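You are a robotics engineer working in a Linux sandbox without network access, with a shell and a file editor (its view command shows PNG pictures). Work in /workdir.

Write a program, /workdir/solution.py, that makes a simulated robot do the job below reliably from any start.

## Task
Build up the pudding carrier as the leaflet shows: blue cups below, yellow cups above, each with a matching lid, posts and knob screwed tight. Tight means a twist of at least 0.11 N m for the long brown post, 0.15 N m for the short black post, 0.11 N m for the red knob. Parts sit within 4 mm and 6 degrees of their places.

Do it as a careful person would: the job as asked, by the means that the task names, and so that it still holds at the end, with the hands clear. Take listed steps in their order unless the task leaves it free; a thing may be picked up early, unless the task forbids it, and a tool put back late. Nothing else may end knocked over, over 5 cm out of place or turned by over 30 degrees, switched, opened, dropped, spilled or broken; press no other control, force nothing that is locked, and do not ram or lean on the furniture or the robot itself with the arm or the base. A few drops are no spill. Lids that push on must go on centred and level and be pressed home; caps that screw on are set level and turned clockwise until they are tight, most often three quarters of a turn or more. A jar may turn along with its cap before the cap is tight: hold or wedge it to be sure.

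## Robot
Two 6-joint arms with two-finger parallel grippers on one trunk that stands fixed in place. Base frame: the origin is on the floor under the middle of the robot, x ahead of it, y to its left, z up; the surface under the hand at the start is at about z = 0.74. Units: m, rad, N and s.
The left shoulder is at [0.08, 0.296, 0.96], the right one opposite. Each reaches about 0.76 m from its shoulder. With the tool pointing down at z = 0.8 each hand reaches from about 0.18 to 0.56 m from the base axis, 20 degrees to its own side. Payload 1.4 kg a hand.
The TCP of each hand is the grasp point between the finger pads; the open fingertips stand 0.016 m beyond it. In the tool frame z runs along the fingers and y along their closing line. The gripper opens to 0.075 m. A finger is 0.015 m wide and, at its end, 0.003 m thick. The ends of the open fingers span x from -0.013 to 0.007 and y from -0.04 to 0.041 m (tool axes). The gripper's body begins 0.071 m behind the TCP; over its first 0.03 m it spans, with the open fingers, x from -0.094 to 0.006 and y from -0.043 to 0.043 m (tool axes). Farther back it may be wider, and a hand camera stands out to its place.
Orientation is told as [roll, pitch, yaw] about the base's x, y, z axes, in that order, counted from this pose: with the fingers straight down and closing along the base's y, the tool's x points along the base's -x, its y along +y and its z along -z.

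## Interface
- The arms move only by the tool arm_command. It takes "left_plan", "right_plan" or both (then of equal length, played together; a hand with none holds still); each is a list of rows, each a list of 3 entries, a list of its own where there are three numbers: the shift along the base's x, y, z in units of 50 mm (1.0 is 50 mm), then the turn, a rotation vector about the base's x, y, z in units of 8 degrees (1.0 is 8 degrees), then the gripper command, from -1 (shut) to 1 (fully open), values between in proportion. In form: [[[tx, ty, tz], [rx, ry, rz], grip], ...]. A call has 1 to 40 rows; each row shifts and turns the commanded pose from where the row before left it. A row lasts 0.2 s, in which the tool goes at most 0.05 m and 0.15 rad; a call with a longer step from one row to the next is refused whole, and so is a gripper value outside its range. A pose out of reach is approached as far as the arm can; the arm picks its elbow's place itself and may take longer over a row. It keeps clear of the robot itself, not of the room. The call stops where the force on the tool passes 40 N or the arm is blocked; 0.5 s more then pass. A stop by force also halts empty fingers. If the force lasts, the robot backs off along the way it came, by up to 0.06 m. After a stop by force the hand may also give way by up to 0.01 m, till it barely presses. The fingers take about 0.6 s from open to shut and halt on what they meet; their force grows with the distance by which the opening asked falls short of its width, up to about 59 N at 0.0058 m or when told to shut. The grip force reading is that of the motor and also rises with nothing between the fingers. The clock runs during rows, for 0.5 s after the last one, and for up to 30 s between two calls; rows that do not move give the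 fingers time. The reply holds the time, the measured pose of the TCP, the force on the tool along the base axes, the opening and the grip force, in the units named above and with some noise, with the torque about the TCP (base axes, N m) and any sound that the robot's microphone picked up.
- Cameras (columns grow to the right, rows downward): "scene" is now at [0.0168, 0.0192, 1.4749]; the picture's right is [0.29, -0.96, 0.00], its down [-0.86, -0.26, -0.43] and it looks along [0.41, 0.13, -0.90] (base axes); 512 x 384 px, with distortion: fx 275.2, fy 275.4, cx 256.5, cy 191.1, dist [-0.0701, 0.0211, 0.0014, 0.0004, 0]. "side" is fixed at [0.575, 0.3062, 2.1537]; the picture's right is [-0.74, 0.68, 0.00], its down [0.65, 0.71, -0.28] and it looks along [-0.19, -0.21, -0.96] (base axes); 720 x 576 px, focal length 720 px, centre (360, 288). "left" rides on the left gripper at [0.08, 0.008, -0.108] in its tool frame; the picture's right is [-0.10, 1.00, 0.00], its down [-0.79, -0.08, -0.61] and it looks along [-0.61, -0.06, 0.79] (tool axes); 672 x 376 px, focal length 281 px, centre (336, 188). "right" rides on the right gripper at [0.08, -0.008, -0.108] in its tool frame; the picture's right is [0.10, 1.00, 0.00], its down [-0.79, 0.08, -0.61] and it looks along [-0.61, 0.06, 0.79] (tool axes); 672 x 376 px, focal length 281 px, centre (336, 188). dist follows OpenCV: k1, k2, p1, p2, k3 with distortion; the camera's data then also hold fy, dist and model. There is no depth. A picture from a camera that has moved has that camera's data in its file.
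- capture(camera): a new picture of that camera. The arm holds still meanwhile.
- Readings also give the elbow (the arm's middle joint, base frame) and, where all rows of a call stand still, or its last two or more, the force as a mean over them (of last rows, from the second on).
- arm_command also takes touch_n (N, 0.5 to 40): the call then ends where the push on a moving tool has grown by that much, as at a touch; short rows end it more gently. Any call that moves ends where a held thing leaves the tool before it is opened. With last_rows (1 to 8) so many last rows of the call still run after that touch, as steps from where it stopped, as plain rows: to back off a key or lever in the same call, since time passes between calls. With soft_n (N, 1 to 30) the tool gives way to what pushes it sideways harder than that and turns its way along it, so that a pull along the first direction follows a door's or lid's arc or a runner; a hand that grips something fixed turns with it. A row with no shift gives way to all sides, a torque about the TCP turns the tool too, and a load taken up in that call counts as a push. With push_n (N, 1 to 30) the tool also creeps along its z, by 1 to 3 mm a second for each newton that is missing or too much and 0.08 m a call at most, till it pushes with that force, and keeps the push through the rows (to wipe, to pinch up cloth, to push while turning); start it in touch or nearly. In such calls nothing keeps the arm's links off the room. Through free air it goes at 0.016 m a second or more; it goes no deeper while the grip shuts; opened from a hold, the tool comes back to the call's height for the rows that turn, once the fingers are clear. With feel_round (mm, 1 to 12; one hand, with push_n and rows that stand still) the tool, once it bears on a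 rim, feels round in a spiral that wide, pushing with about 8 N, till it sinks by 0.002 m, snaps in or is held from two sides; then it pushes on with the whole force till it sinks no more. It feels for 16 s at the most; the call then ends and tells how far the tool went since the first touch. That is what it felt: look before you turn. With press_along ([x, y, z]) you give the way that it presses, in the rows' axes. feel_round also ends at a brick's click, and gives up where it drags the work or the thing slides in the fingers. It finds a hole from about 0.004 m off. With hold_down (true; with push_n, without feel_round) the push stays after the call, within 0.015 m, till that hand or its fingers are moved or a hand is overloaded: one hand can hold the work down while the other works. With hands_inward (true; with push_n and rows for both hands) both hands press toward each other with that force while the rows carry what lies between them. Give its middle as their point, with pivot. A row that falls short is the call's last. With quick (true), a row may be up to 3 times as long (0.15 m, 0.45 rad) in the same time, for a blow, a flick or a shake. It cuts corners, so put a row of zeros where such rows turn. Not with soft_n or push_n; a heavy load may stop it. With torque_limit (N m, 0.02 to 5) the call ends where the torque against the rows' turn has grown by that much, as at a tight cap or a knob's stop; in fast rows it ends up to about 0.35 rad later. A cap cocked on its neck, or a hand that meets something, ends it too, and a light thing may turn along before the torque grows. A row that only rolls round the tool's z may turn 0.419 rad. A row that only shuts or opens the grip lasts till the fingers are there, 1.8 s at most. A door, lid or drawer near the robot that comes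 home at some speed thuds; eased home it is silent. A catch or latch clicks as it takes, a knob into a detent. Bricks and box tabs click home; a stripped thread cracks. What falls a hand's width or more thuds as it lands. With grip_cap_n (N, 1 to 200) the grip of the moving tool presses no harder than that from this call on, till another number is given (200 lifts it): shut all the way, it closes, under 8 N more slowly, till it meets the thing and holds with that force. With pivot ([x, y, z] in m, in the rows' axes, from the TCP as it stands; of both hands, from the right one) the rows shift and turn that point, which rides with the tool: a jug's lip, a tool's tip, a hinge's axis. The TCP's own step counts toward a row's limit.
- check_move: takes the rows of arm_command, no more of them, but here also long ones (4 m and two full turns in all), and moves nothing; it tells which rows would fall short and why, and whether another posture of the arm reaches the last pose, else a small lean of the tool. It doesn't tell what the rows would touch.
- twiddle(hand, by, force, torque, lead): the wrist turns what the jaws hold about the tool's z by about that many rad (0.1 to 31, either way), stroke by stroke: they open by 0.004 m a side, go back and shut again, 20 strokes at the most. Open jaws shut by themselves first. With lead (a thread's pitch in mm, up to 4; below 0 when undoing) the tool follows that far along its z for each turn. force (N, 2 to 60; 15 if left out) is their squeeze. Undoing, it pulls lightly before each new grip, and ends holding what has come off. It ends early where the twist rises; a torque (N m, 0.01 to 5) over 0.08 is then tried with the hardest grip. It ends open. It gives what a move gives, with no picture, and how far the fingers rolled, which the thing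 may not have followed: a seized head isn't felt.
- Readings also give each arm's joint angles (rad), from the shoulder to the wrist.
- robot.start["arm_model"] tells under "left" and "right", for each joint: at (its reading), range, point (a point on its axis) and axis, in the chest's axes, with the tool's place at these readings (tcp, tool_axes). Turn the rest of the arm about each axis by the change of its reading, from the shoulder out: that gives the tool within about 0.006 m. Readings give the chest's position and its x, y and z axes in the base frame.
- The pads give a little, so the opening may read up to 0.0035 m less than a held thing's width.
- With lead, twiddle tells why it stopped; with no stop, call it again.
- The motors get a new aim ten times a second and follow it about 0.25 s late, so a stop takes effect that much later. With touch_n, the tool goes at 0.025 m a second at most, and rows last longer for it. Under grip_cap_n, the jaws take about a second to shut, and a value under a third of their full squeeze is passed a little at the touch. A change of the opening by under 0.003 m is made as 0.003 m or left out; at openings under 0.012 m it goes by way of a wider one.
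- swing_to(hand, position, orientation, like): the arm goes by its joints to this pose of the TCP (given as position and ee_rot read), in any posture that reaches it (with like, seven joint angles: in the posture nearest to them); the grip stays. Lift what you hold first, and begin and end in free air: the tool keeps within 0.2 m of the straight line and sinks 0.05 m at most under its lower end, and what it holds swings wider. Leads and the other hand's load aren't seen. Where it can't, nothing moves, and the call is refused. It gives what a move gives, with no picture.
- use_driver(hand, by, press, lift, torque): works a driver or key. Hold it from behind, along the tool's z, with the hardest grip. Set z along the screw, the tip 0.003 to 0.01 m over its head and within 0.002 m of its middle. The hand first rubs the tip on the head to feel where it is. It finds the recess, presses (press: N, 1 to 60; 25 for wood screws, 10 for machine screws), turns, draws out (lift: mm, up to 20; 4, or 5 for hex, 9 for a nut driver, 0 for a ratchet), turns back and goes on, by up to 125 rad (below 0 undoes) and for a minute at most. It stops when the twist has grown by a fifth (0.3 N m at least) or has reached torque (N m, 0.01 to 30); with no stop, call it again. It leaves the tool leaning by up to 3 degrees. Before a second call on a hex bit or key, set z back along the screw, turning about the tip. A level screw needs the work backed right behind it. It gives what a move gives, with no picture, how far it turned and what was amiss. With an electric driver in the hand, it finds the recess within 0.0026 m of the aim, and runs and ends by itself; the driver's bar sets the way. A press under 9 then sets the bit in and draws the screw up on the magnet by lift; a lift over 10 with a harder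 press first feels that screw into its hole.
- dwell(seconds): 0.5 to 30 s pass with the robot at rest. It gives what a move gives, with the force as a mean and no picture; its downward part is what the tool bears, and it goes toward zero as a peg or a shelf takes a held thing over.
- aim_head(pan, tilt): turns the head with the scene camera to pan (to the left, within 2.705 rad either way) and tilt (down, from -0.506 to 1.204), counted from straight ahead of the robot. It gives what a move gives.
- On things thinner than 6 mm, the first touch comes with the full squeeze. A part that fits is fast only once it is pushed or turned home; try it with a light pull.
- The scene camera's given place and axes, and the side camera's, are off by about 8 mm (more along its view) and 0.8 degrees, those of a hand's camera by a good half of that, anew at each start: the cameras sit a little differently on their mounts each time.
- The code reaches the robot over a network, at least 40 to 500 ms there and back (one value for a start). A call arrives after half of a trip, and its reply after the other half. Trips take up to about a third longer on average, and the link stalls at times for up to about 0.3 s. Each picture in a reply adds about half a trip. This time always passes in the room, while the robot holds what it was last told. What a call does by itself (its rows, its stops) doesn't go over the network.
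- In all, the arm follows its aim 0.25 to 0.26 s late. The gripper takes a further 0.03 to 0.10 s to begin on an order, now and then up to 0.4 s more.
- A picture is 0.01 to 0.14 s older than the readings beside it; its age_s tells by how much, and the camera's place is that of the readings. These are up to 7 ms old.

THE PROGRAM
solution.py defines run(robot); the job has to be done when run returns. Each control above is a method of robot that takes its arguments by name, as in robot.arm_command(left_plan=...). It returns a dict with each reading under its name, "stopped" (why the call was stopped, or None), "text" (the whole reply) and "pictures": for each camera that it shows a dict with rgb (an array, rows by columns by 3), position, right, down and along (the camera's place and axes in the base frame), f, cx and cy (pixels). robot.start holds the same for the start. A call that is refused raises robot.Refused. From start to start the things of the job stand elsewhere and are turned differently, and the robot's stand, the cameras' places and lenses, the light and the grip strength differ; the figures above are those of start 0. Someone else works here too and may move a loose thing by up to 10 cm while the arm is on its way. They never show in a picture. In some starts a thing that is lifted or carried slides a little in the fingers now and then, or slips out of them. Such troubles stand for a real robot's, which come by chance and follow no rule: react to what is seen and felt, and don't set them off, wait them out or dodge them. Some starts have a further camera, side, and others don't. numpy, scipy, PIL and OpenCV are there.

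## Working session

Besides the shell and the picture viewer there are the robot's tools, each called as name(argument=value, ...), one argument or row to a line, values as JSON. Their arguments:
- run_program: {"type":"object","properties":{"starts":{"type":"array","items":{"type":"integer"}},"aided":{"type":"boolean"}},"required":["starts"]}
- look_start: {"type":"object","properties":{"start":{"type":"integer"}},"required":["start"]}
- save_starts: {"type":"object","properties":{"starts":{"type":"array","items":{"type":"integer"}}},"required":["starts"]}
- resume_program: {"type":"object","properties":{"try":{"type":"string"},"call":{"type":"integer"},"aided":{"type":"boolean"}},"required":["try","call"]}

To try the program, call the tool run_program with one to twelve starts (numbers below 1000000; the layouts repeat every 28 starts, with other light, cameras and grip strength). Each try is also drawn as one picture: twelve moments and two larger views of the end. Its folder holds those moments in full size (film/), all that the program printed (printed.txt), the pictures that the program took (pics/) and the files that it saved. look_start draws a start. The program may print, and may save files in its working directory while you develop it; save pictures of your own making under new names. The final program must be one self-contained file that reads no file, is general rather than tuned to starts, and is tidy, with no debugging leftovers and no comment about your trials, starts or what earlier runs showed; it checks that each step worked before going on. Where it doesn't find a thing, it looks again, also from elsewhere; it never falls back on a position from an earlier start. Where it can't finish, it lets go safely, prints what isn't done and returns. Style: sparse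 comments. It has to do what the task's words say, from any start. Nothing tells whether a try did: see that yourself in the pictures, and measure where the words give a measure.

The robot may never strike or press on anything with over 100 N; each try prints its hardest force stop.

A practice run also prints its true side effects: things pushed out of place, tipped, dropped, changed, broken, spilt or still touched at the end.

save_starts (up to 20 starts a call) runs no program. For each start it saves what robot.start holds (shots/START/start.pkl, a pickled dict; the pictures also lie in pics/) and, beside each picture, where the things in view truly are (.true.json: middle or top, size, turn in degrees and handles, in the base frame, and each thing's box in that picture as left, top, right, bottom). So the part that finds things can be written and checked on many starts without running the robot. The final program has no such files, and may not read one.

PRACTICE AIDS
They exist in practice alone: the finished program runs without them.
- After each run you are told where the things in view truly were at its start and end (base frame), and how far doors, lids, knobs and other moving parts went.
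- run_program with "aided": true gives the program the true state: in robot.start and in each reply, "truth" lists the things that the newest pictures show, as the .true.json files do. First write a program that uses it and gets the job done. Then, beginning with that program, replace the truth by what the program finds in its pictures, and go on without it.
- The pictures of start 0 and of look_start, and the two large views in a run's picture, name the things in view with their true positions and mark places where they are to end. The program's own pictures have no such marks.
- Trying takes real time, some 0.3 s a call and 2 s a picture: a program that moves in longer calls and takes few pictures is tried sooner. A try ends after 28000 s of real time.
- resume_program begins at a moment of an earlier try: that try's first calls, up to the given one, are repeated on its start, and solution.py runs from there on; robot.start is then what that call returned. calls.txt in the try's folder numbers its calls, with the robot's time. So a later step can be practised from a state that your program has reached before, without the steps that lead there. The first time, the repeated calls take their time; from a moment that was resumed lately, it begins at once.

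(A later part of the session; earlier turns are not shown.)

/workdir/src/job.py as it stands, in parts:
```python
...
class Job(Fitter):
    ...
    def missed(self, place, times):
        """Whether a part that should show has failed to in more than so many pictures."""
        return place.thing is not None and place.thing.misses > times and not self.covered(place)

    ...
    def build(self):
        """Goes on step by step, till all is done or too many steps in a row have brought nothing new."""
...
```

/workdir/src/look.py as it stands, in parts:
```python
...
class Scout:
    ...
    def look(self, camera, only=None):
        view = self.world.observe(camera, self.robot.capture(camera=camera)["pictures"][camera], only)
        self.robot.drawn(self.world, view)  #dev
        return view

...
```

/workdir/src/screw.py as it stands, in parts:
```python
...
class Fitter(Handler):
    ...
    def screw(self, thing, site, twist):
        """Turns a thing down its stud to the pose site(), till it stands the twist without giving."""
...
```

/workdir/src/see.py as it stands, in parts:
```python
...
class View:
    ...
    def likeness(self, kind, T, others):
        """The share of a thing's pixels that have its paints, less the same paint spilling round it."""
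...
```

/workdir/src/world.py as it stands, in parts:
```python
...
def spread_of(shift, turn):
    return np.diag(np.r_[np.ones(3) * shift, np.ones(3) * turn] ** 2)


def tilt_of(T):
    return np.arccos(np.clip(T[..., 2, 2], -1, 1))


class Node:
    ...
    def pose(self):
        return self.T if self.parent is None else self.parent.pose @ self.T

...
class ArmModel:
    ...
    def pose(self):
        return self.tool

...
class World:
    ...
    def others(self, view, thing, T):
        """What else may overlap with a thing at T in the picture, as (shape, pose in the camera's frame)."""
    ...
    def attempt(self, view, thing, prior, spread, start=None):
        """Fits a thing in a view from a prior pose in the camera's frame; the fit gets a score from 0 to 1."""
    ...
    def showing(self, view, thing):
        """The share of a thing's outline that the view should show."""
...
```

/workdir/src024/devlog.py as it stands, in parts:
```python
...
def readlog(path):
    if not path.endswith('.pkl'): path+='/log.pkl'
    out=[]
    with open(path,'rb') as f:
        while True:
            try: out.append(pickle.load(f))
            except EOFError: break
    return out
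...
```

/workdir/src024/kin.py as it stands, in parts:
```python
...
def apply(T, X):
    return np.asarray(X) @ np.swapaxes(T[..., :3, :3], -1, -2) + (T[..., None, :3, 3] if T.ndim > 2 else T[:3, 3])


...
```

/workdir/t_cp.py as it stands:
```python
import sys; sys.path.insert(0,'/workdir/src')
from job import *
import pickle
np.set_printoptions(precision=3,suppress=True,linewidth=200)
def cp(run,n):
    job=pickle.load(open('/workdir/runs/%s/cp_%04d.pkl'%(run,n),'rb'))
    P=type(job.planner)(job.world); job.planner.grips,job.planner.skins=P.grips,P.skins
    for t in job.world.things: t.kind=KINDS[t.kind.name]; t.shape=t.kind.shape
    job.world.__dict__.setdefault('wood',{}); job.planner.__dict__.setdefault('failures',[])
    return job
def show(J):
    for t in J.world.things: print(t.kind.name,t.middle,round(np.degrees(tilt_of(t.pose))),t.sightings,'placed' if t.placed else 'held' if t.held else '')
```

```bash
cd /workdir && export OMP_NUM_THREADS=1 OPENBLAS_NUM_THREADS=1; cp -r src src030; cat > t_rp2.py <<'E'
# closed replay of a dev run from a checkpoint: replay(run, first, last) feeds the logged replies to the job
import sys, glob; sys.path.insert(0,'/workdir/src')
from t_cp import *; from devlog import *
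import job, look, handle, screw
class Stop(BaseException): pass
_L={}
def dec(d): return {**d,'pictures':{c:pic(p) for c,p in d.get('pictures',{}).items()}}
class R:
    Refused=KeyError
    def __init__(s,L,n,N,drawn): s.L,s.n,s.N,s.hook=L,n,N,drawn; s.start=dec(L[0][2])
    def note(s,*a,**k): pass
    def checkpoint(s,*a): pass
    def stroke(s,*a): pass
    def drawn(s,W,view): s.hook and s.hook(s.n,W,view)
    def __getattr__(s,name):
        def f(**kw):
            s.n+=1
            if s.n>=min(s.N+1,len(s.L)): raise Stop
            a,k,rep=s.L[s.n]
            if a!=name or sorted(k)!=sorted(kw): print('  diverged at',s.n,a,name); raise Stop
            return dec(rep)
        return f
def replay(run,first,last,drawn=None,say=None):
    if run not in _L: _L.clear(); _L[run]=[r for r in readlog('/workdir/runs/'+run) if not r[0].startswith('note')]
    n=max(k for k in (int(f[-8:-4]) for f in glob.glob('/workdir/runs/%s/cp_*.pkl'%run)) if k<=first)
    J=cp(run,n); r=R(_L[run],n,last,drawn); J.robot=r
    for d in J.drives.values(): d.robot=r
    look.say=job.say=handle.say=screw.say=(lambda *a: print(r.n,*a)) if say else (lambda *a:None)
    try: J.build()
    except Stop: pass
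    return J
E
cat > t.py <<'E'
from t_rp2 import *
def hook(n,W,view):
    for t in W.things:
        if t.held:
            back=inv(view.camera.pose); arm=t.parent
            c=apply(inv(t.T),(0,0,.006)); hinge=pose(None,apply(t.T,(0,0,c[2])))
            out=[]
            for a in np.arange(-90,91,15):
                T=back@arm.pose@hinge@pose(rot(1,a*DEGREE))@inv(hinge)@t.T
                f=W.attempt(view,t,T,spread_of(.003,.1))
                if f:
                    D=inv(back@t.pose)@f.T; out.append((f.score,f.count,a,tilt_of(D)/DEGREE,view.likeness(t.kind,f.T,W.others(view,t,f.T))))
            z=[o for o in out if o[2]==0]; far=sorted([o for o in out if o[3]>15 and o[1]>25],reverse=True)[:2]
            print(n,t.kind.name,'own' if view.camera.parent is arm else 'oth','+' if t.seen_at==W.clock else '-','show %.2f'%W.showing(view,t),'|',*['%.2f n%3.0f a%3d d%3.0f L%.2f |'%o for o in z+far])
for a in sys.argv[1:]:
    s,f,l=a.split(':'); print('==',s); replay('030_start'+s,int(f),int(l),hook)
E
(python t.py 125:117:121 125:528:532 125:782:792 14:724:736 283:57:61 > o1.txt 2>&1 &); python t.py 130:565:588 130:821:832 41:57:61 42:289:294 70:43:53 2>&1 | tail -60; sleep 15; tail -60 o1.txt
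```

```text
== 130
565 short post own + show 0.88 | 0.86 n112 a  0 d  0 L0.80 | 0.57 n116 a-30 d 33 L0.77 | 0.52 n108 a-45 d 45 L0.79 |
568 short post own - show 0.88 | 0.34 n121 a  0 d 11 L0.31 | 0.76 n 90 a-75 d 68 L0.56 | 0.49 n 42 a 90 d 84 L0.05 |
569 short post oth - show 0.73 | 0.41 n 22 a  0 d  0 L-0.43 | 0.76 n 42 a-75 d 70 L0.67 | 0.66 n 52 a-60 d 62 L0.68 |
571 short post own - show 0.88 | 0.38 n122 a  0 d 14 L0.36 | 0.76 n 88 a-75 d 69 L0.61 | 0.43 n 74 a 30 d 23 L0.34 |
572 short post oth - show 0.73 | 0.34 n 22 a  0 d  2 L-0.36 | 0.75 n 48 a-60 d 64 L0.70 | 0.75 n 49 a-75 d 69 L0.70 |
579 short post own - show 0.87 | 0.45 n 99 a  0 d 13 L0.27 | 0.46 n 93 a-45 d 35 L0.33 | 0.45 n 79 a-90 d 78 L0.27 |
580 short post oth - show 0.73 | 0.40 n 24 a  0 d  1 L-0.09 | 0.84 n 47 a-75 d 78 L0.69 | 0.82 n 48 a-90 d 82 L0.69 |
582 short post own - show 0.88 | 0.47 n111 a  0 d 10 L0.28 | 0.47 n 52 a 90 d 91 L0.23 | 0.44 n105 a-15 d 25 L0.33 |
583 short post oth - show 0.72 | 0.36 n 23 a  0 d  1 L-0.09 | 0.81 n 47 a-75 d 78 L0.70 | 0.80 n 48 a-90 d 82 L0.69 |
587 short post own - show 0.77 | 0.37 n 80 a  0 d 16 L0.19 | 0.45 n 52 a 90 d 91 L0.16 | 0.42 n 78 a-90 d 79 L0.26 |
588 short post oth - show 0.69 | 0.38 n 24 a  0 d  1 L-0.04 | 0.76 n 49 a-90 d 83 L0.70 | 0.62 n 53 a-75 d 73 L0.68 |
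== 130
821 knob own + show 0.79 | 0.57 n 56 a  0 d  2 L0.70 | 0.53 n 57 a-45 d 46 L0.62 | 0.53 n 54 a-90 d 88 L0.63 |
824 knob own - show 0.79 | 0.52 n 60 a  0 d  4 L-0.07 | 0.50 n 57 a-45 d 45 L-0.17 | 0.49 n 63 a-75 d 73 L-0.16 |
825 knob oth - show 0.05 |
827 knob own - show 0.79 | 0.52 n 63 a  0 d  6 L-0.04 | 0.50 n 57 a-45 d 46 L-0.13 | 0.50 n 60 a 30 d 29 L0.17 |
828 knob oth - show 0.08 |
832 knob own - show 0.79 | 0.56 n 57 a  0 d  3 L0.05 | 0.53 n 57 a-45 d 45 L-0.05 | 0.51 n 57 a 60 d 66 L-0.08 |
== 41
39 short post own + show 0.93 | 0.84 n 76 a  0 d  0 L0.85 | 0.64 n 55 a 15 d 15 L0.75 | 0.42 n 84 a-30 d 27 L0.62 |
41 short post own + show 0.92 | 0.81 n 75 a  0 d  0 L0.88 | 0.42 n102 a-30 d 37 L0.53 | 0.40 n104 a-90 d 83 L0.44 |
43 short post own + show 0.92 | 0.81 n 76 a  0 d  0 L0.89 | 0.48 n 89 a-15 d 15 L0.78 | 0.40 n 83 a 30 d 42 L0.64 |
57 long post own - show 0.89 | 0.32 n 55 a  0 d 10 L0.01 | 0.31 n 71 a 15 d 16 L0.01 | 0.31 n 88 a 30 d 30 L0.02 |
59 long post own - show 0.89 | 0.43 n 57 a  0 d  9 L0.05 | 0.47 n 39 a-15 d 15 L0.05 | 0.39 n 65 a-30 d 30 L0.02 |
61 long post own - show 0.89 | 0.33 n 41 a  0 d  4 L0.06 | 0.43 n 38 a-15 d 15 L0.05 | 0.34 n 75 a-45 d 44 L0.02 |
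== 42
289 blue cup own + show 0.97 | 0.83 n171 a  0 d  0 L0.84 | 0.56 n 94 a 90 d 84 L0.42 | 0.54 n157 a-75 d 77 L0.54 |
292 blue cup own - show 0.97 | 0.35 n 96 a  0 d 16 L0.03 | 0.68 n 44 a 90 d 84 L0.15 | 0.49 n152 a-75 d 67 L0.13 |
294 blue cup own - show 0.97 | 0.32 n112 a  0 d 15 L0.01 | 0.53 n 52 a 90 d 78 L0.13 | 0.46 n150 a-60 d 62 L0.17 |
== 70
43 long post own + show 0.79 | 0.80 n 84 a  0 d  0 L0.88 | 0.44 n106 a 30 d 27 L0.58 | 0.42 n 56 a-30 d 31 L0.44 |
46 long post own - show 0.79 | 0.55 n 84 a  0 d  1 L0.56 | 0.47 n 58 a-45 d 47 L0.52 | 0.45 n 85 a 45 d 57 L0.38 |
47 long post oth - show 0.63 | 0.76 n 32 a  0 d  1 L0.46 | 0.73 n 32 a-30 d 32 L0.44 | 0.65 n 36 a-45 d 45 L0.42 |
49 long post own + show 0.79 | 0.56 n 81 a  0 d  0 L0.53 | 0.47 n 72 a 45 d 53 L0.39 | 0.42 n 53 a-30 d 32 L0.53 |
50 long post oth - show 0.65 | 0.66 n 39 a  0 d  1 L0.49 | 0.74 n 38 a-15 d 15 L0.49 | 0.70 n 33 a-30 d 30 L0.48 |
53 long post own + show 0.79 | 0.69 n 79 a  0 d  0 L0.54 | 0.45 n 54 a-30 d 34 L0.51 | 0.42 n 74 a 90 d 84 L0.33 |
```

```bash
cd /workdir && ls && wc -l src/*.py
```

```text
build.py
crop.py
e1.py
e2.py
e3.py
e4.py
e5.py
e6.py
ed.py
lib0.py
lint.py
m.py
m2.py
mont.py
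o1.txt
o2.txt
old
pics
runs
shots
sol_025.py
sol_028.py
sol_029.py
solution.py
src
src019
src021
src022
src024
src030
start0
stub.py
stub_post.py
t.py
t_aa.py
t_br.py
t_by.py
t_cal.py
t_cal2.py
t_cal3.py
t_cal3h.py
t_cal4.py
t_col.py
t_cp.py
t_cs.py
t_cs2.py
t_cs3.py
t_fing.py
t_fit.py
t_fl.py
t_flip.py
t_fr.py
t_fs.py
t_fs2.py
t_fz.py
t_gh.py
t_hand.py
t_kin.py
t_kn.py
t_mv.py
t_n1.py
t_n10.py
t_n2.py
t_n3.py
t_n4.py
t_n5.py
t_n6.py
t_n7.py
t_n8.py
t_n9.py
t_nd.py
t_or.py
t_ov.py
t_p1.py
t_p2.py
t_p3.py
t_p4.py
t_p5.py
t_replay19.py
t_ri.py
t_rp.py
t_rp2.py
t_rp_old.py
t_sc.py
t_sc2.py
t_shapefit.py
t_shapes.py
t_st.py
t_th.py
t_tp.py
t_tq.py
t_tr.py
t_tt.py
t_ty.py
t_un.py
t_v1.py
t_v2.py
t_v3.py
t_v9.py
t_w.py
t_w1.py
t_w2.py
tools_dump.py
tools_dump2.py
v
    80 src/body.py
    35 src/dev.py
    26 src/devlog.py
    16 src/devprobe.py
    15 src/devstate.py
    34 src/devview.py
    28 src/exp0.py
   215 src/geo.py
   130 src/geo_old.py
   171 src/handle.py
   291 src/job.py
   188 src/kin.py
   139 src/look.py
   170 src/move.py
    58 src/parts.py
   408 src/plan.py
   146 src/screw.py
   181 src/see.py
    94 src/see0.py
   563 src/world.py
  2988 total
```

```bash
cd /workdir && cat src/world.py
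```

```text
from see import *

STAND = np.array([(-0.2, -0.43, 0.8), (0.162, 0.43, 0.865)])
BOARD_FROM_BASE = np.array([(-0.181, -0.381, -0.05), (0.141, 0.381, 0)])
WORK_AREA = np.array([(0.12, -0.64, 0.72), (0.82, 0.64, 0.93)])
WOOD = np.array([113, 82, 50], np.float32)
DEGREE = np.pi / 180
NUMERIC_ERRORS = cv2.error, np.linalg.LinAlgError, ValueError

# How a joint's true angle differs from its reading (mrad, mean and spread): an offset, sag per N m,
# backlash by the last direction, wind-up per 10 mrad of lag, and a part that drifts as the arm moves.
BEND_MEAN = np.array([[0, 0, 0, -20, 0, 0], [0, 0.8, 0, 5.5, 10, 0], [-1, -0.1, -0.2, -0.3, -0.7, -0.5],
                      [-3, -0.4, -0.2, -0.1, -1, -0.3], [0] * 6]) / 1000
BEND_SPREAD = np.array([[20, 20, 20, 45, 30, 30], [0, 1.2, 1.5, 5, 6, 3], [1] * 6, [2, 1, 1, 1, 1, 1], [1, 1, 1, 1.5, 1.5, 1.5]]) / 1000


def spread_of(shift, turn):
    return np.diag(np.r_[np.ones(3) * shift, np.ones(3) * turn] ** 2)


def tilt_of(T):
    return np.arccos(np.clip(T[..., 2, 2], -1, 1))


class Node:
    """An estimated pose T, in the room or riding on a parent, with six slots in the filter's state."""

    def __init__(self, T, slot, parent=None):
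        self.T, self.slot, self.parent = T, slot, parent

    @property
    def pose(self):
        return self.T if self.parent is None else self.parent.pose @ self.T

    def twists(self, size):
        J = np.zeros((6, size)) if self.parent is None else self.parent.twists(size)
        J[:, self.slot] = adjoint(self.pose)
        return J


class Thing(Node):
    def __init__(self, kind, T, slot):
        super().__init__(T, slot)
        self.kind, self.shape = kind, kind.shape
        self.sightings, self.misses, self.seen_at, self.settled, self.fit = 0, 0, -1, False, None
        self.taken_from, self.held_width = None, None

    @property
    def placed(self):
        return isinstance(self.parent, Thing)

    @property
    def held(self):
        return isinstance(self.parent, ArmModel)

    @property
    def in_carrier(self):
        return self.placed or self.kind.name == "base"

    @property
    def loose(self):
        return not (self.in_carrier or self.held)

    @property
    def middle(self):
        return apply(self.pose, self.shape.middle)

    def covers(self, point):
        return self.shape.distance(apply(inv(self.pose), point)) < 0.004


class ArmModel:
    """Where an arm truly is, given its readings."""

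    def __init__(self, hand, world):
        self.hand, self.bend, self.slot = hand, BEND_MEAN.copy(), world.allot(np.diag(BEND_SPREAD.ravel() ** 2))
        self.shoulder = pose(None, (0.06, 0.3 * SIDE[hand], SHOULDER_Z))
        self.root = Node(self.shoulder, world.allot(spread_of(0.006, 0.009)))
        self.camera = Node(camera_mount(hand), world.allot(spread_of([0.003, 0.003, 0.006], 0.006)), self)
        self.q, self.way, self.lag, self.width = None, np.zeros(6), np.zeros(6), 0.075

    @property
    def placement(self):
        return self.root.T @ inv(self.shoulder)

    @property
    def pose(self):
        return self.tool

    def joints(self, T):
        """The readings at which the tool truly has the poses T, and the room to the joints' limits."""
        return ik(self.hand, inv(self.placement) @ T, self.error)

    def tools(self, q):
        return self.placement @ fk(self.hand, q + self.error)

    @contextlib.contextmanager
    def posed(self, q):
        """Takes the arm as being at other readings for a while."""
        now, self.q = self.q, q
        try:
            self.refresh()
            yield
        finally:
            self.q = now
            self.refresh()

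    def refresh(self):
        self.load = np.array([np.ones(6), gravity_torques(self.hand, self.q), self.way, 100 * np.clip(self.lag, -0.02, 0.02), np.ones(6)])
        self.error = (self.bend * self.load).sum(0)
        points, axes, T = chain(self.hand, self.q + self.error)
        self.points, self.axes, self.tool = apply(self.placement, points), axes @ self.root.T[:3, :3].T, self.placement @ T

    def twists(self, size):
        J = self.root.twists(size)
        J[:, self.slot] = np.tile(np.c_[np.cross(self.points, self.axes), self.axes].T, len(self.load)) * self.load.ravel()
        return J

    def blocks(self):
        ends = apply(self.placement, link_ends(self.hand, self.q + self.error))
        links = [(Block(rod(a, b, r + 0.008)), np.eye(4)) for a, b, r in zip(ends, ends[1:], LINK_RADII)]
        return hand_blocks(self.tool, self.width), links


class World:
    """One Kalman filter over the arms' errors, the cameras' mounts and the poses of all things."""

    def __init__(self):
        self.P, self.things, self.spare, self.lenses, self.wood, self.clock = np.zeros((0, 0)), [], [], {}, {}, 0
        self.arms = {hand: ArmModel(hand, self) for hand in SIDE}
        self.head, self.head_given = Node(np.eye(4), self.allot(spread_of(0.008, 0.012))), np.eye(4)
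        self.stand, self.home, self.slab = STAND.copy(), np.r_[WORK_AREA.mean(0)[:2], BOARD], None

    @property
    def board(self):
        return self.home + BOARD_FROM_BASE

    def find_board(self):
        """The base stands at its place on the board at first."""
        for base in self.of("base"):
            self.home = np.r_[base.pose[:2, 3], BOARD]
            self.slab = Slab(*self.board)

    def allot(self, spread):
        if self.spare:
            slot = self.spare.pop()
            self.P[slot], self.P[:, slot] = 0, 0
        else:
            slot = slice(len(self.P), len(self.P) + len(spread))
            self.P = np.pad(self.P, (0, len(spread)))
        self.P[slot, slot] = spread
        return slot

    def of(self, name):
        return [t for t in self.things if t.kind.name == name]

    def forget(self, thing):
        self.things.remove(thing)
        self.spare.append(thing.slot)

    def loosen(self, node, shift, turn):
        self.P[node.slot, node.slot] += spread_of(shift, turn)

    def spread(self, node, frame=None):
        """The covariance of a node's pose in its own axes, relative to another node or to the room."""
        A = self.relative(node, frame)
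        return A @ self.P @ A.T

    def relative(self, node, frame):
        J = node.twists(len(self.P)) - (0 if frame is None else frame.twists(len(self.P)))
        return adjoint(inv(node.pose)) @ J

    def hand_over(self, thing, parent):
        """Lets a thing ride on an arm or on another thing, or with None stand in the room."""
        T, F = thing.pose, np.eye(len(self.P))
        F[thing.slot] = self.relative(thing, parent)
        self.P = F @ self.P @ F.T
        thing.parent, thing.T, thing.settled = parent, T if parent is None else inv(parent.pose) @ T, False

    def move_arm(self, hand, q, lag, width):
        arm = self.arms[hand]
        if arm.q is not None:
            step = q - arm.q
            arm.way = np.clip(arm.way + np.sign(step) * np.maximum(np.abs(step) - 0.002, 0) / 0.002, -1, 1)
            keep = np.exp(-np.linalg.norm(step) / 0.6 - np.minimum(np.abs(step), 0.02) * 2)
            drift = slice(arm.slot.stop - 6, arm.slot.stop)
            arm.bend[-1] *= keep
            self.P[drift] *= keep[:, None]
            self.P[:, drift] *= keep
            self.P[drift, drift] += np.diag((1 - keep ** 2) * BEND_SPREAD[-1] ** 2)
        arm.q, arm.lag, arm.width = q, lag, width
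        arm.refresh()

    def shift(self, dx):
        for arm in self.arms.values():
            arm.bend += dx[arm.slot].reshape(arm.bend.shape)
        for node in [self.head, *self.things, *(n for arm in self.arms.values() for n in (arm.root, arm.camera))]:
            node.T = nudged(node.T, dx[node.slot])
        for arm in self.arms.values():
            arm.refresh()

    def measure(self, node, frame, T, H, g=0, noise=0):
        """Takes in that node has the pose T in frame, with information H, pull g and an added covariance."""
        total = np.zeros(len(self.P))
        for _ in range(3):
            A = self.relative(node, frame)
            gain = self.P @ A.T @ np.linalg.inv(np.eye(6) + H @ (A @ self.P @ A.T + noise))
            expected = node.pose if frame is None else inv(frame.pose) @ node.pose
            step = gain @ (g + H @ (between(expected, T) + A @ total)) - total
            self.shift(step)
            total += step
            if np.abs(step).max() < 0.004:
                break
        self.P -= gain @ H @ A @ self.P
        self.P = (self.P + self.P.T) / 2

    def pin(self, node, frame, T, spreads):
        """Takes in that node is at T in frame, as far as the six spreads tell; its turn about its own axis stays."""
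        now = node.pose if frame is None else inv(frame.pose) @ node.pose
        turn = inv(T) @ now
        self.measure(node, frame, T @ pose(rot(2, np.arctan2(turn[1, 0], turn[0, 0]))), np.diag(np.power(spreads, -2.0)))

    def settle(self, thing):
        """A thing that stands nearly level, either way up, and nearly on the board or table does so exactly."""
        T, spread = thing.pose, np.sqrt(np.diag(self.spread(thing)))
        lean = np.pi * (T[2, 2] < 0)
        level = min(np.array([BOARD, TABLE]) - thing.shape.lowest(lean), key=lambda z: abs(z - T[2, 3]))
        sure = spread[2] < 0.003 and spread[3:5].max() < 4 * DEGREE
        if sure and abs(tilt_of(T) - lean) < 5 * DEGREE and abs(T[2, 3] - level) < 0.0035:
            self.pin(thing, None, pose(rot(0, lean), (*T[:2, 3], level)), [1, 1, 0.0006, 0.006, 0.006, 9])
            thing.settled = True

    def balanced(self, name, rgb, camera):
        """A picture without its camera's colour cast, going by how the board's wood has looked to that camera so far."""
        (low, high), lens = self.board, self.lenses[name]
        X = apply(inv(camera.pose), box(*np.linspace(low[:2] + 0.02, high[:2] - 0.02, 24).T, [BOARD]))
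        colours = sample(rgb, lens.pixels(X))[lens.inside(lens.pixels(X)) & (X[:, 2] > 0.05)]
        wooden = (np.abs(np.diff(np.log((colours + 8) / (WOOD + 8)))).max(1) < 0.2) & (colours[:, 0] > 35)
        self.wood[name] = np.r_[self.wood.get(name, np.tile(WOOD, (10, 1))), colours[wooden]][:6000]
        gain = WOOD / np.median(self.wood[name], 0)
        return np.minimum(rgb * gain, 255 * gain.min())

    def open_view(self, name, picture):
        if name not in self.lenses:
            self.lenses[name] = Lens(picture)
        if name not in SIDE:
            step = inv(self.head_given) @ given_camera(picture)
            self.head.T, self.head_given = self.head.T @ step, given_camera(picture)
            turn = np.linalg.norm(log_rot(step[:3, :3]))
            self.loosen(self.head, 0.0003 + 0.005 * min(turn, 1), 0.0005 + 0.008 * min(turn, 1))
        camera = self.arms[name].camera if name in SIDE else self.head
        view = View(self.balanced(name, picture["rgb"].astype(np.float32), camera), self.lenses[name], camera)
        if name in SIDE and np.trace(self.P[camera.slot, camera.slot][:3, :3]) > 0.002 ** 2:
            self.find_mount(view, self.arms[name])
        back = inv(camera.pose)
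        view.add_cover([(Block(box(*self.stand.T)), back)], 4)
        for hand, arm in self.arms.items():
            own, links = ([(block, back @ T) for block, T in blocks] for blocks in arm.blocks())
            if hand == name:
                view.add_cover(own[:len(FINGER_BLOCKS) + 2], 2)
            else:
                view.add_cover(own + links, 3)
        return view

    def find_mount(self, view, arm):
        """Measures how a camera sits on its hand from the outline of the fingers."""
        prior = inv(arm.camera.T)
        edges = view.finger_edges(arm.width, prior)
        shifts = box(*(np.arange(-n, n + 1, 2) for n in (10, 10, 16))) / 1000
        uv, dark = view.lens.pixels(apply(prior, edges.X) + shifts[:, None]), cv2.GaussianBlur(view.planes[DARK], (0, 0), 1.5)
        step = np.clip(sample(dark, uv - 3 * edges.normal) - sample(dark, uv + 3 * edges.normal), -0.4, 0.4)
        fingers = Node(np.eye(4), slice(0, 0), arm)
        fingers.twists = arm.twists
        fit = view.fit(lambda T: view.finger_edges(arm.width, T), prior, self.spread(fingers, arm.camera), (6, 4, 3, 2, 2),
                       shifted(prior, shifts[step.mean(1).argmax()]))
        if fit and fit.share > 0.5:
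            self.measure(fingers, arm.camera, fit.T, fit.H / 4, fit.g / 4, spread_of(0.0005, 0.002))

    def find_stand(self, view):
        """Measures where the grey top of the robot's stand ends, as the things are placed."""
        x, y = np.mgrid[-0.025:0.025:0.0005, -0.15:0.15:0.005]
        X = apply(inv(view.camera.pose), np.stack([STAND[1, 0] + x, y, STAND[1, 2] + 0 * x], -1))
        rgb = sample(cv2.GaussianBlur(view.rgb, (0, 0), 1), view.lens.pixels(X))
        rise = np.median(np.gradient(np.log((rgb[..., 0] + 8) / (rgb[..., 2] + 8)), axis=0), 1)
        first = (rise > 0.4 * rise.max()).argmax()
        self.stand[1, 0] = STAND[1, 0] + x[first + rise[first:first + 10].argmax(), 0]

    def others(self, view, thing, T):
        """What else may overlap with a thing at T in the picture, as (shape, pose in the camera's frame)."""
        back, middle = inv(view.camera.pose), apply(T, thing.shape.middle)
        beside = self.slab and box_distance(apply(view.camera.pose, middle) * (1, 1, 0) + TABLE * UP, *self.board) > 0.005
        out = [(self.slab, back)] if beside else []
        for other in self.things:
            there = apply(back, other.middle)
            apart = np.arccos(np.clip(unit(middle) @ unit(there), -1, 1))
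            size = thing.shape.reach / np.linalg.norm(middle) + other.shape.reach / np.linalg.norm(there)
            if other is not thing and apart < 1.3 * size + 0.05:
                out.append((other.shape, back @ other.pose))
        return out

    @staticmethod
    def view_noise(view, thing, T):
        """What a single view can't tell about a pose however many edges it shows, in the thing's own axes."""
        shape, blur = thing.shape, 0.003 if thing.parent is view.camera.parent is not None else 0.001
        middle = apply(T, shape.middle)
        far, sight = np.linalg.norm(middle), unit(middle) @ T[:3, :3]
        noise = spread_of(0.0001 + 0.0009 * far, 0.0007 * far / shape.reach + 0.001)
        noise[:3, :3] += np.outer(sight, sight) * (0.002 * far + blur * far ** 2 / shape.reach) ** 2
        lever = adjoint(pose(None, shape.middle))
        return lever @ noise @ lever.T

    def attempt(self, view, thing, prior, spread, start=None):
        """Fits a thing in a view from a prior pose in the camera's frame; the fit gets a score from 0 to 1."""
        shape, T = thing.shape, prior if start is None else start
        far = max(np.linalg.norm(apply(T, shape.middle)), 0.05)
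        doubt = view.lens.f[0] / far * np.sqrt(np.trace(spread[:3, :3]) + shape.reach ** 2 * np.trace(spread[3:5, 3:5]))
        size = view.lens.f[0] * shape.radius / far
        if start is None and doubt > 6:
            T = view.slide(shape, T, min(3 * doubt, 70))[0]
        spans = [s for s in (12, 8, 5, 3) if s <= max(3, min(3 * doubt, 0.3 * size + 2))] + [2, 2]
        others = self.others(view, thing, T)
        fit = view.fit(lambda T: view.edges(shape, T, others), prior, spread + self.view_noise(view, thing, T), spans, T)
        if fit:
            fit.likeness = 0.75 if thing.parent else view.likeness(thing.kind, fit.T, others)
            fit.score, fit.size = 0.65 * fit.share + 0.35 * fit.likeness, size
        return fit

    def accept(self, view, thing, fit):
        self.measure(thing, view.camera, fit.T, fit.H / 3, fit.g / 3, self.view_noise(view, thing, fit.T))
        if fit.size > 12 and fit.count > 25:
            thing.sightings, thing.misses, thing.seen_at, thing.fit = thing.sightings + 1, 0, self.clock, fit
        if thing.loose and not thing.settled:
            self.settle(thing)

    def showing(self, view, thing):
        """The share of a thing's outline that the view should show."""
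        T = inv(view.camera.pose) @ thing.pose
        middle = apply(T, thing.shape.middle)
        if middle[2] < 0.03 or not view.lens.inside(view.lens.pixels(middle), -view.lens.f[0] * thing.shape.reach / middle[2]):
            return 0.0
        X = apply(T, thing.shape.contours(inv(T)[:3, 3], 0.006)[:, :3])
        free = view.free(view.lens.pixels(X), X[:, 2]) & (X[:, 2] > 0.03)
        return (free & (cast_all(self.others(view, thing, T), X / np.maximum(X[:, 2:], 1e-3))[0] > X[:, 2] - 0.002)).mean()

    def track(self, view, thing):
        """Follows a known thing in a view. One that has plainly gone from its place is forgotten."""
        showing = self.showing(view, thing)
        if showing < (0.12 if thing.kind.folds else 0.3):
            return
        prior = inv(view.camera.pose) @ thing.pose
        spread = self.spread(thing, view.camera)
        fit = self.attempt(view, thing, prior, spread)
        score = fit.score if fit else 0
        if not (thing.sightings or thing.kind.folds or thing.parent):
            if fit and fit.size > 12 and showing > 0.55:
                view.doubtful.append((thing, score, fit.likeness))
            return
        wide = self.leeway(thing)
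        if score < 0.72 and wide.any() and (fit is None or fit.size > 12):
            second = self.attempt(view, thing, prior, spread + wide)
            if second and second.count > 25 and second.score > max(score + 0.12, 0.62):
                self.P[thing.slot, thing.slot] += wide
                fit, score, thing.settled = second, second.score, thing.settled and thing.placed
        if fit and fit.size > 12 and thing.loose and "lid" in thing.kind.name and tilt_of(thing.pose) > 10 * DEGREE:
            fit = self.try_flip(view, thing, fit)
            score = fit.score
        if score > 0.55:
            self.accept(view, thing, fit)
        elif showing > 0.55 and thing.loose:
            view.doubtful.append((thing, score, view.likeness(thing.kind, prior, self.others(view, thing, prior))))
        elif showing > 0.55 and fit and fit.size > 12:
            thing.misses += 1

    def try_flip(self, view, lid, fit):
        """A lid has much the same outline either way up; turns it over if that fits the view better or gets it out of the wood."""
        flipped = self.attempt(view, lid, fit.T @ LID_FLIP, spread_of(0.002, 0.05), fit.T @ LID_FLIP)
        if not flipped or flipped.score < max(fit.score - 0.1, 0.6):
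            return fit
        X = apply(view.camera.pose @ np.array([fit.T, flipped.T]), lid.shape.skin(0.004))
        raised = np.diff(np.minimum(X[..., 2] - TABLE, box_distance(X, *self.board)).min(1).clip(max=0))[0]
        better = flipped.score > fit.score + 0.03 and flipped.share * flipped.count > fit.share * fit.count
        if raised < (-0.002 if better else 0.003):
            return fit
        F = np.eye(len(self.P))
        F[lid.slot, lid.slot] = adjoint(LID_FLIP)
        self.P, lid.T = F @ self.P @ F.T, lid.T @ LID_FLIP
        self.loosen(lid, 0.001, 0.03)
        return flipped

    @staticmethod
    def leeway(thing):
        """How far a thing may have moved unnoticed."""
        if thing.kind.name == "base":
            return spread_of([0.005, 0.005, 0], [0, 0, 8 * DEGREE])
        if thing.placed and thing.settled:
            return spread_of(0.0005, [3 * DEGREE, 3 * DEGREE, 8 * DEGREE]) * bool(thing.kind.folds)
        return spread_of(0.005, 8 * DEGREE)

    def levels(self, view, uv):
        """The heights at which a thing seen at a pixel may rest: by the board, or on the carrier."""
        camera, out = view.camera.pose, [(TABLE + BOARD) / 2]
        ray = camera[:3, :3] @ view.lens.rays(uv)
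        for thing in self.things:
            top = apply(thing.pose, (0, 0, thing.shape.ledge))
            spot = camera[:3, 3] + ray * (top[2] + 0.015 - camera[2, 3]) / ray[2]
            if thing.in_carrier and np.hypot(*(spot - top)[:2]) < thing.shape.radius + 0.015 and np.abs(np.subtract(out, top[2])).min() > 0.01:
                out.append(top[2])
        return out

    def guesses(self, view, kind, uv, level):
        """The ways in which a thing may rest at a pixel, as (pose, spread, lean)."""
        camera = view.camera.pose
        ray, out = camera[:3, :3] @ view.lens.rays(uv), []
        for rest in kind.rests:
            if rest == 0:
                lean = 0.05 if level < BOARD else 0.15
                ways = [(rot(2, a), 0.004) for a in np.arange(4 if kind.folds else 1) * np.pi / 6]
                spread = spread_of([0.03, 0.03, 0.006], [lean, lean, 0.3 * bool(kind.folds)])
            else:
                ways = [(rot(2, a) @ rot(1, rest), 0.001) for a in np.arange(12 if rest < 3 else 1) * np.pi / 6]
                spread = spread_of([0.03, 0.03, 0.006], [0.2, 0.2, 0])
            for R, above in ways:
                height = level + above - kind.shape.lowest(rest) + R[2] @ kind.shape.middle
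                middle = camera[:3, 3] + ray * (height - camera[2, 3]) / ray[2]
                T, S = pose(R, middle - R @ kind.shape.middle), spread.copy()
                S[:3, :3] = R.T @ S[:3, :3] @ R
                lever = adjoint(pose(None, kind.shape.middle))
                out.append((T, lever @ S @ lever.T, rest))
        return out

    def identify(self, view, kinds, uv):
        """The best explanation of a patch of paint: (fit, thing, spread) or None."""
        back, tries, free = inv(view.camera.pose), [], self.unexplained(view, kinds[0].paint)
        planes = {p: np.where(free, plane, np.minimum(plane, 0.4)) for p, plane in view.planes.items()}
        J = view.camera.twists(len(self.P))
        unsure = J @ self.P @ J.T
        for level, kind in itertools.product(self.levels(view, uv), kinds):
            ranked = []
            for T, spread, rest in self.guesses(view, kind, uv, level):
                span = view.lens.f[0] * kind.shape.reach / max(apply(back @ T, kind.shape.middle)[2], 0.05) * 0.7
                start, score = view.slide(kind.shape, back @ T, span, planes)
                ranked.append((score, rest, level, Thing(kind, T, None), spread, start))
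            ranked.sort(key=lambda r: -r[0])
            tries += [r for r in ranked if r[1] == 0][:2] + [r for r in ranked if r[1] > 0][:4]
        best = None
        for _, rest, level, thing, spread, start in sorted(tries, key=lambda r: r[1] > 0):
            A = adjoint(inv(thing.T))
            fit = self.attempt(view, thing, back @ thing.T, spread + A @ unsure @ A.T, start)
            if fit and fit.count > 14:
                there = view.camera.pose @ fit.T
                low = there[2, 3] + thing.shape.lowest(tilt_of(there))
                fit.rank = fit.score + 0.05 * np.log(fit.count) + 0.02 * (rest == 0) - 0.05 * (rest > 2)
                fit.rank -= 20 * max(abs(low - level) - 0.018, 0) + 0.5 * max(abs(tilt_of(there) - rest) - 0.25, 0)
                if best is None or fit.rank > best[0].rank:
                    best = fit, thing, spread
                if fit.score > 0.9 and fit.size > 14:
                    break
        return best if best and best[0].score > 0.62 and best[0].likeness > 0.45 and best[0].rank > 0.78 else None

    def chart(self, view):
        """Notes where the pixels of a view lie on the table and which paint each should show, -1 where a loose thing is."""
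        camera = view.camera.pose
        rays = view.lens.grid @ camera[:3, :3].T.astype(np.float32)
        view.depth = (0.765 - camera[2, 3]) / np.minimum(rays[..., 2], -1e-3)
        view.spots = camera[:3, 3].astype(np.float32) + rays * view.depth[..., None]
        view.expected, nearest = np.zeros(view.cover[::2, ::2].shape, int), np.full(view.cover[::2, ::2].shape, np.inf)
        for thing in self.things:
            T = inv(camera) @ thing.pose
            if apply(T, thing.shape.middle)[2] > 0.02:
                window = tuple(slice(s.start // 2, (s.stop + 1) // 2) for s in view.lens.window(apply(T, thing.shape.hull)))
                rays = view.lens.grid[::2, ::2][window]
                depth, paint, _ = (a.reshape(rays.shape[:2]) for a in cast_all([(thing.shape, T)], rays.reshape(-1, 3)))
                view.expected[window] = np.where(depth < nearest[window], paint if thing.in_carrier else -1, view.expected[window])
                nearest[window] = np.minimum(nearest[window], depth)

    @staticmethod
    def unexplained(view, paint):
        """The pixels where nothing that is known accounts for a paint."""
        known = cv2.dilate(np.isin(view.expected, (-1, paint)).astype(np.uint8), np.ones((3, 3))).repeat(2, 0).repeat(2, 1)
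        return (known[:view.cover.shape[0], :view.cover.shape[1]] == 0) & (view.cover > 8)

    def suspects(self, view, kind):
        """The pixels where a thing of some kind is looked for: all if one is lacking, else those near the hand
        to which one that is out of sight may have been moved."""
        inside = ((view.spots > WORK_AREA[0]) & (view.spots < WORK_AREA[1])).all(-1) & (view.depth < 1.1)
        if kind in self.wanted() and not (kind.folds and self.of(kind.name)):
            return inside
        strays = [t for t in self.of(kind.name) if t.loose and t.seen_at < self.clock
                  and np.linalg.norm(t.middle - view.camera.pose[:3, 3]) < 0.4 and self.showing(view, t) < 0.3]
        near = [((view.spots - t.middle.astype(np.float32)) ** 2).sum(-1) < 0.13 ** 2 for t in strays]
        return inside & (view.depth < 0.3) & np.any(near, 0)

    def discover(self, view):
        self.chart(view)
        for paint in dict.fromkeys(kind.paint for kind in KINDS.values()):
            areas = {kind: self.suspects(view, kind) for kind in KINDS.values() if kind.paint == paint}
            group, fresh, failures = [kind for kind in areas if areas[kind].any()], np.any(list(areas.values()), 0), 0
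            while failures < 3 and fresh.any():
                size = max(int(min(kind.shape.radius for kind in group) * view.lens.f[0] / np.median(view.depth[fresh])), 2)
                mask = ((view.planes[paint] > 0.5) & fresh & self.unexplained(view, paint)).astype(np.float32)
                dense = cv2.blur(cv2.blur(mask, (size + 1,) * 2), (size + 1,) * 2) * mask
                y, x = np.unravel_index(dense.argmax(), dense.shape)
                if dense[y, x] < 0.25:
                    break
                found = self.identify(view, [kind for kind in areas if kind in group or not kind.folds], np.array([x, y], float))
                if found and self.admit(view, *found):
                    self.chart(view)
                else:
                    failures += 1
                fresh &= np.hypot(*np.ogrid[-y:fresh.shape[0] - y, -x:fresh.shape[1] - x]) > (0.5 if found else 1.3) * size

    def admit(self, view, fit, thing, spread):
        middle = apply(view.camera.pose @ fit.T, thing.shape.middle)
        if box_distance(middle, *WORK_AREA) > 0 or any(t.covers(middle) for t in self.things):
            return False
        if thing.kind.name == "base":
            thing.T, spread = pose(thing.T[:3, :3], (*thing.T[:2, 3], BOARD)), spread_of([0.03, 0.03, 1e-4], [1e-4, 1e-4, 0.3])
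        kin = [t for t in self.of(thing.kind.name) if t.sightings > 1]
        strays = [t for t in kin if t.loose and t.seen_at < self.clock and np.linalg.norm(t.middle - middle) < 0.13]
        if len(kin) >= thing.kind.count and strays and fit.size > 12:
            self.forget(min(strays, key=lambda t: np.linalg.norm(t.middle - middle)))
        thing.slot = self.allot(spread)
        self.things.append(thing)
        self.accept(view, thing, fit)
        return True

    def wanted(self):
        """The kinds of which fewer things are known for sure than there are."""
        return [kind for kind in KINDS.values() if sum(t.sightings > 1 for t in self.of(kind.name)) < kind.count]

    def weed(self):
        """Forgets a thing that has only been glimpsed, if a better known one turns out to be in the same place."""
        for thing in [t for t in self.things if t.loose and t.sightings < 2]:
            if any(other.sightings > thing.sightings and other.covers(thing.middle) for other in self.things):
                self.forget(thing)

    def observe(self, name, picture, only=None):
        self.clock += 1
        view = self.open_view(name, picture)
        eye = view.camera.pose[:3, 3]
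        self.weed()
        things = [t for t in self.things if only is None or t in only]
        for thing in sorted(things, key=lambda t: (t.kind.name != "base", not t.placed, np.linalg.norm(t.middle - eye) / t.shape.radius)):
            with contextlib.suppress(*NUMERIC_ERRORS):
                self.track(view, thing)
        with contextlib.suppress(*NUMERIC_ERRORS):
            for thing, score, likeness in view.doubtful:
                if thing in self.things:
                    self.reconsider(view, thing, score, likeness)
            if only is None:
                self.discover(view)
        return view

    def reconsider(self, view, thing, score, likeness):
        """A thing doesn't look as expected: it lies another way, or it has gone."""
        self.things.remove(thing)
        kinds = [kind for kind in KINDS.values() if kind.paint == thing.kind.paint and kind.name != "base"]
        self.chart(view)
        found = self.identify(view, kinds, view.lens.pixels(apply(inv(view.camera.pose), thing.middle)))
        if (found and found[0].size > 12 and self.admit(view, *found)) or likeness < 0.1 or thing.sightings == 0 and score < 0.4:
            self.spare.append(thing.slot)
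        else:
            self.things.append(thing)
```

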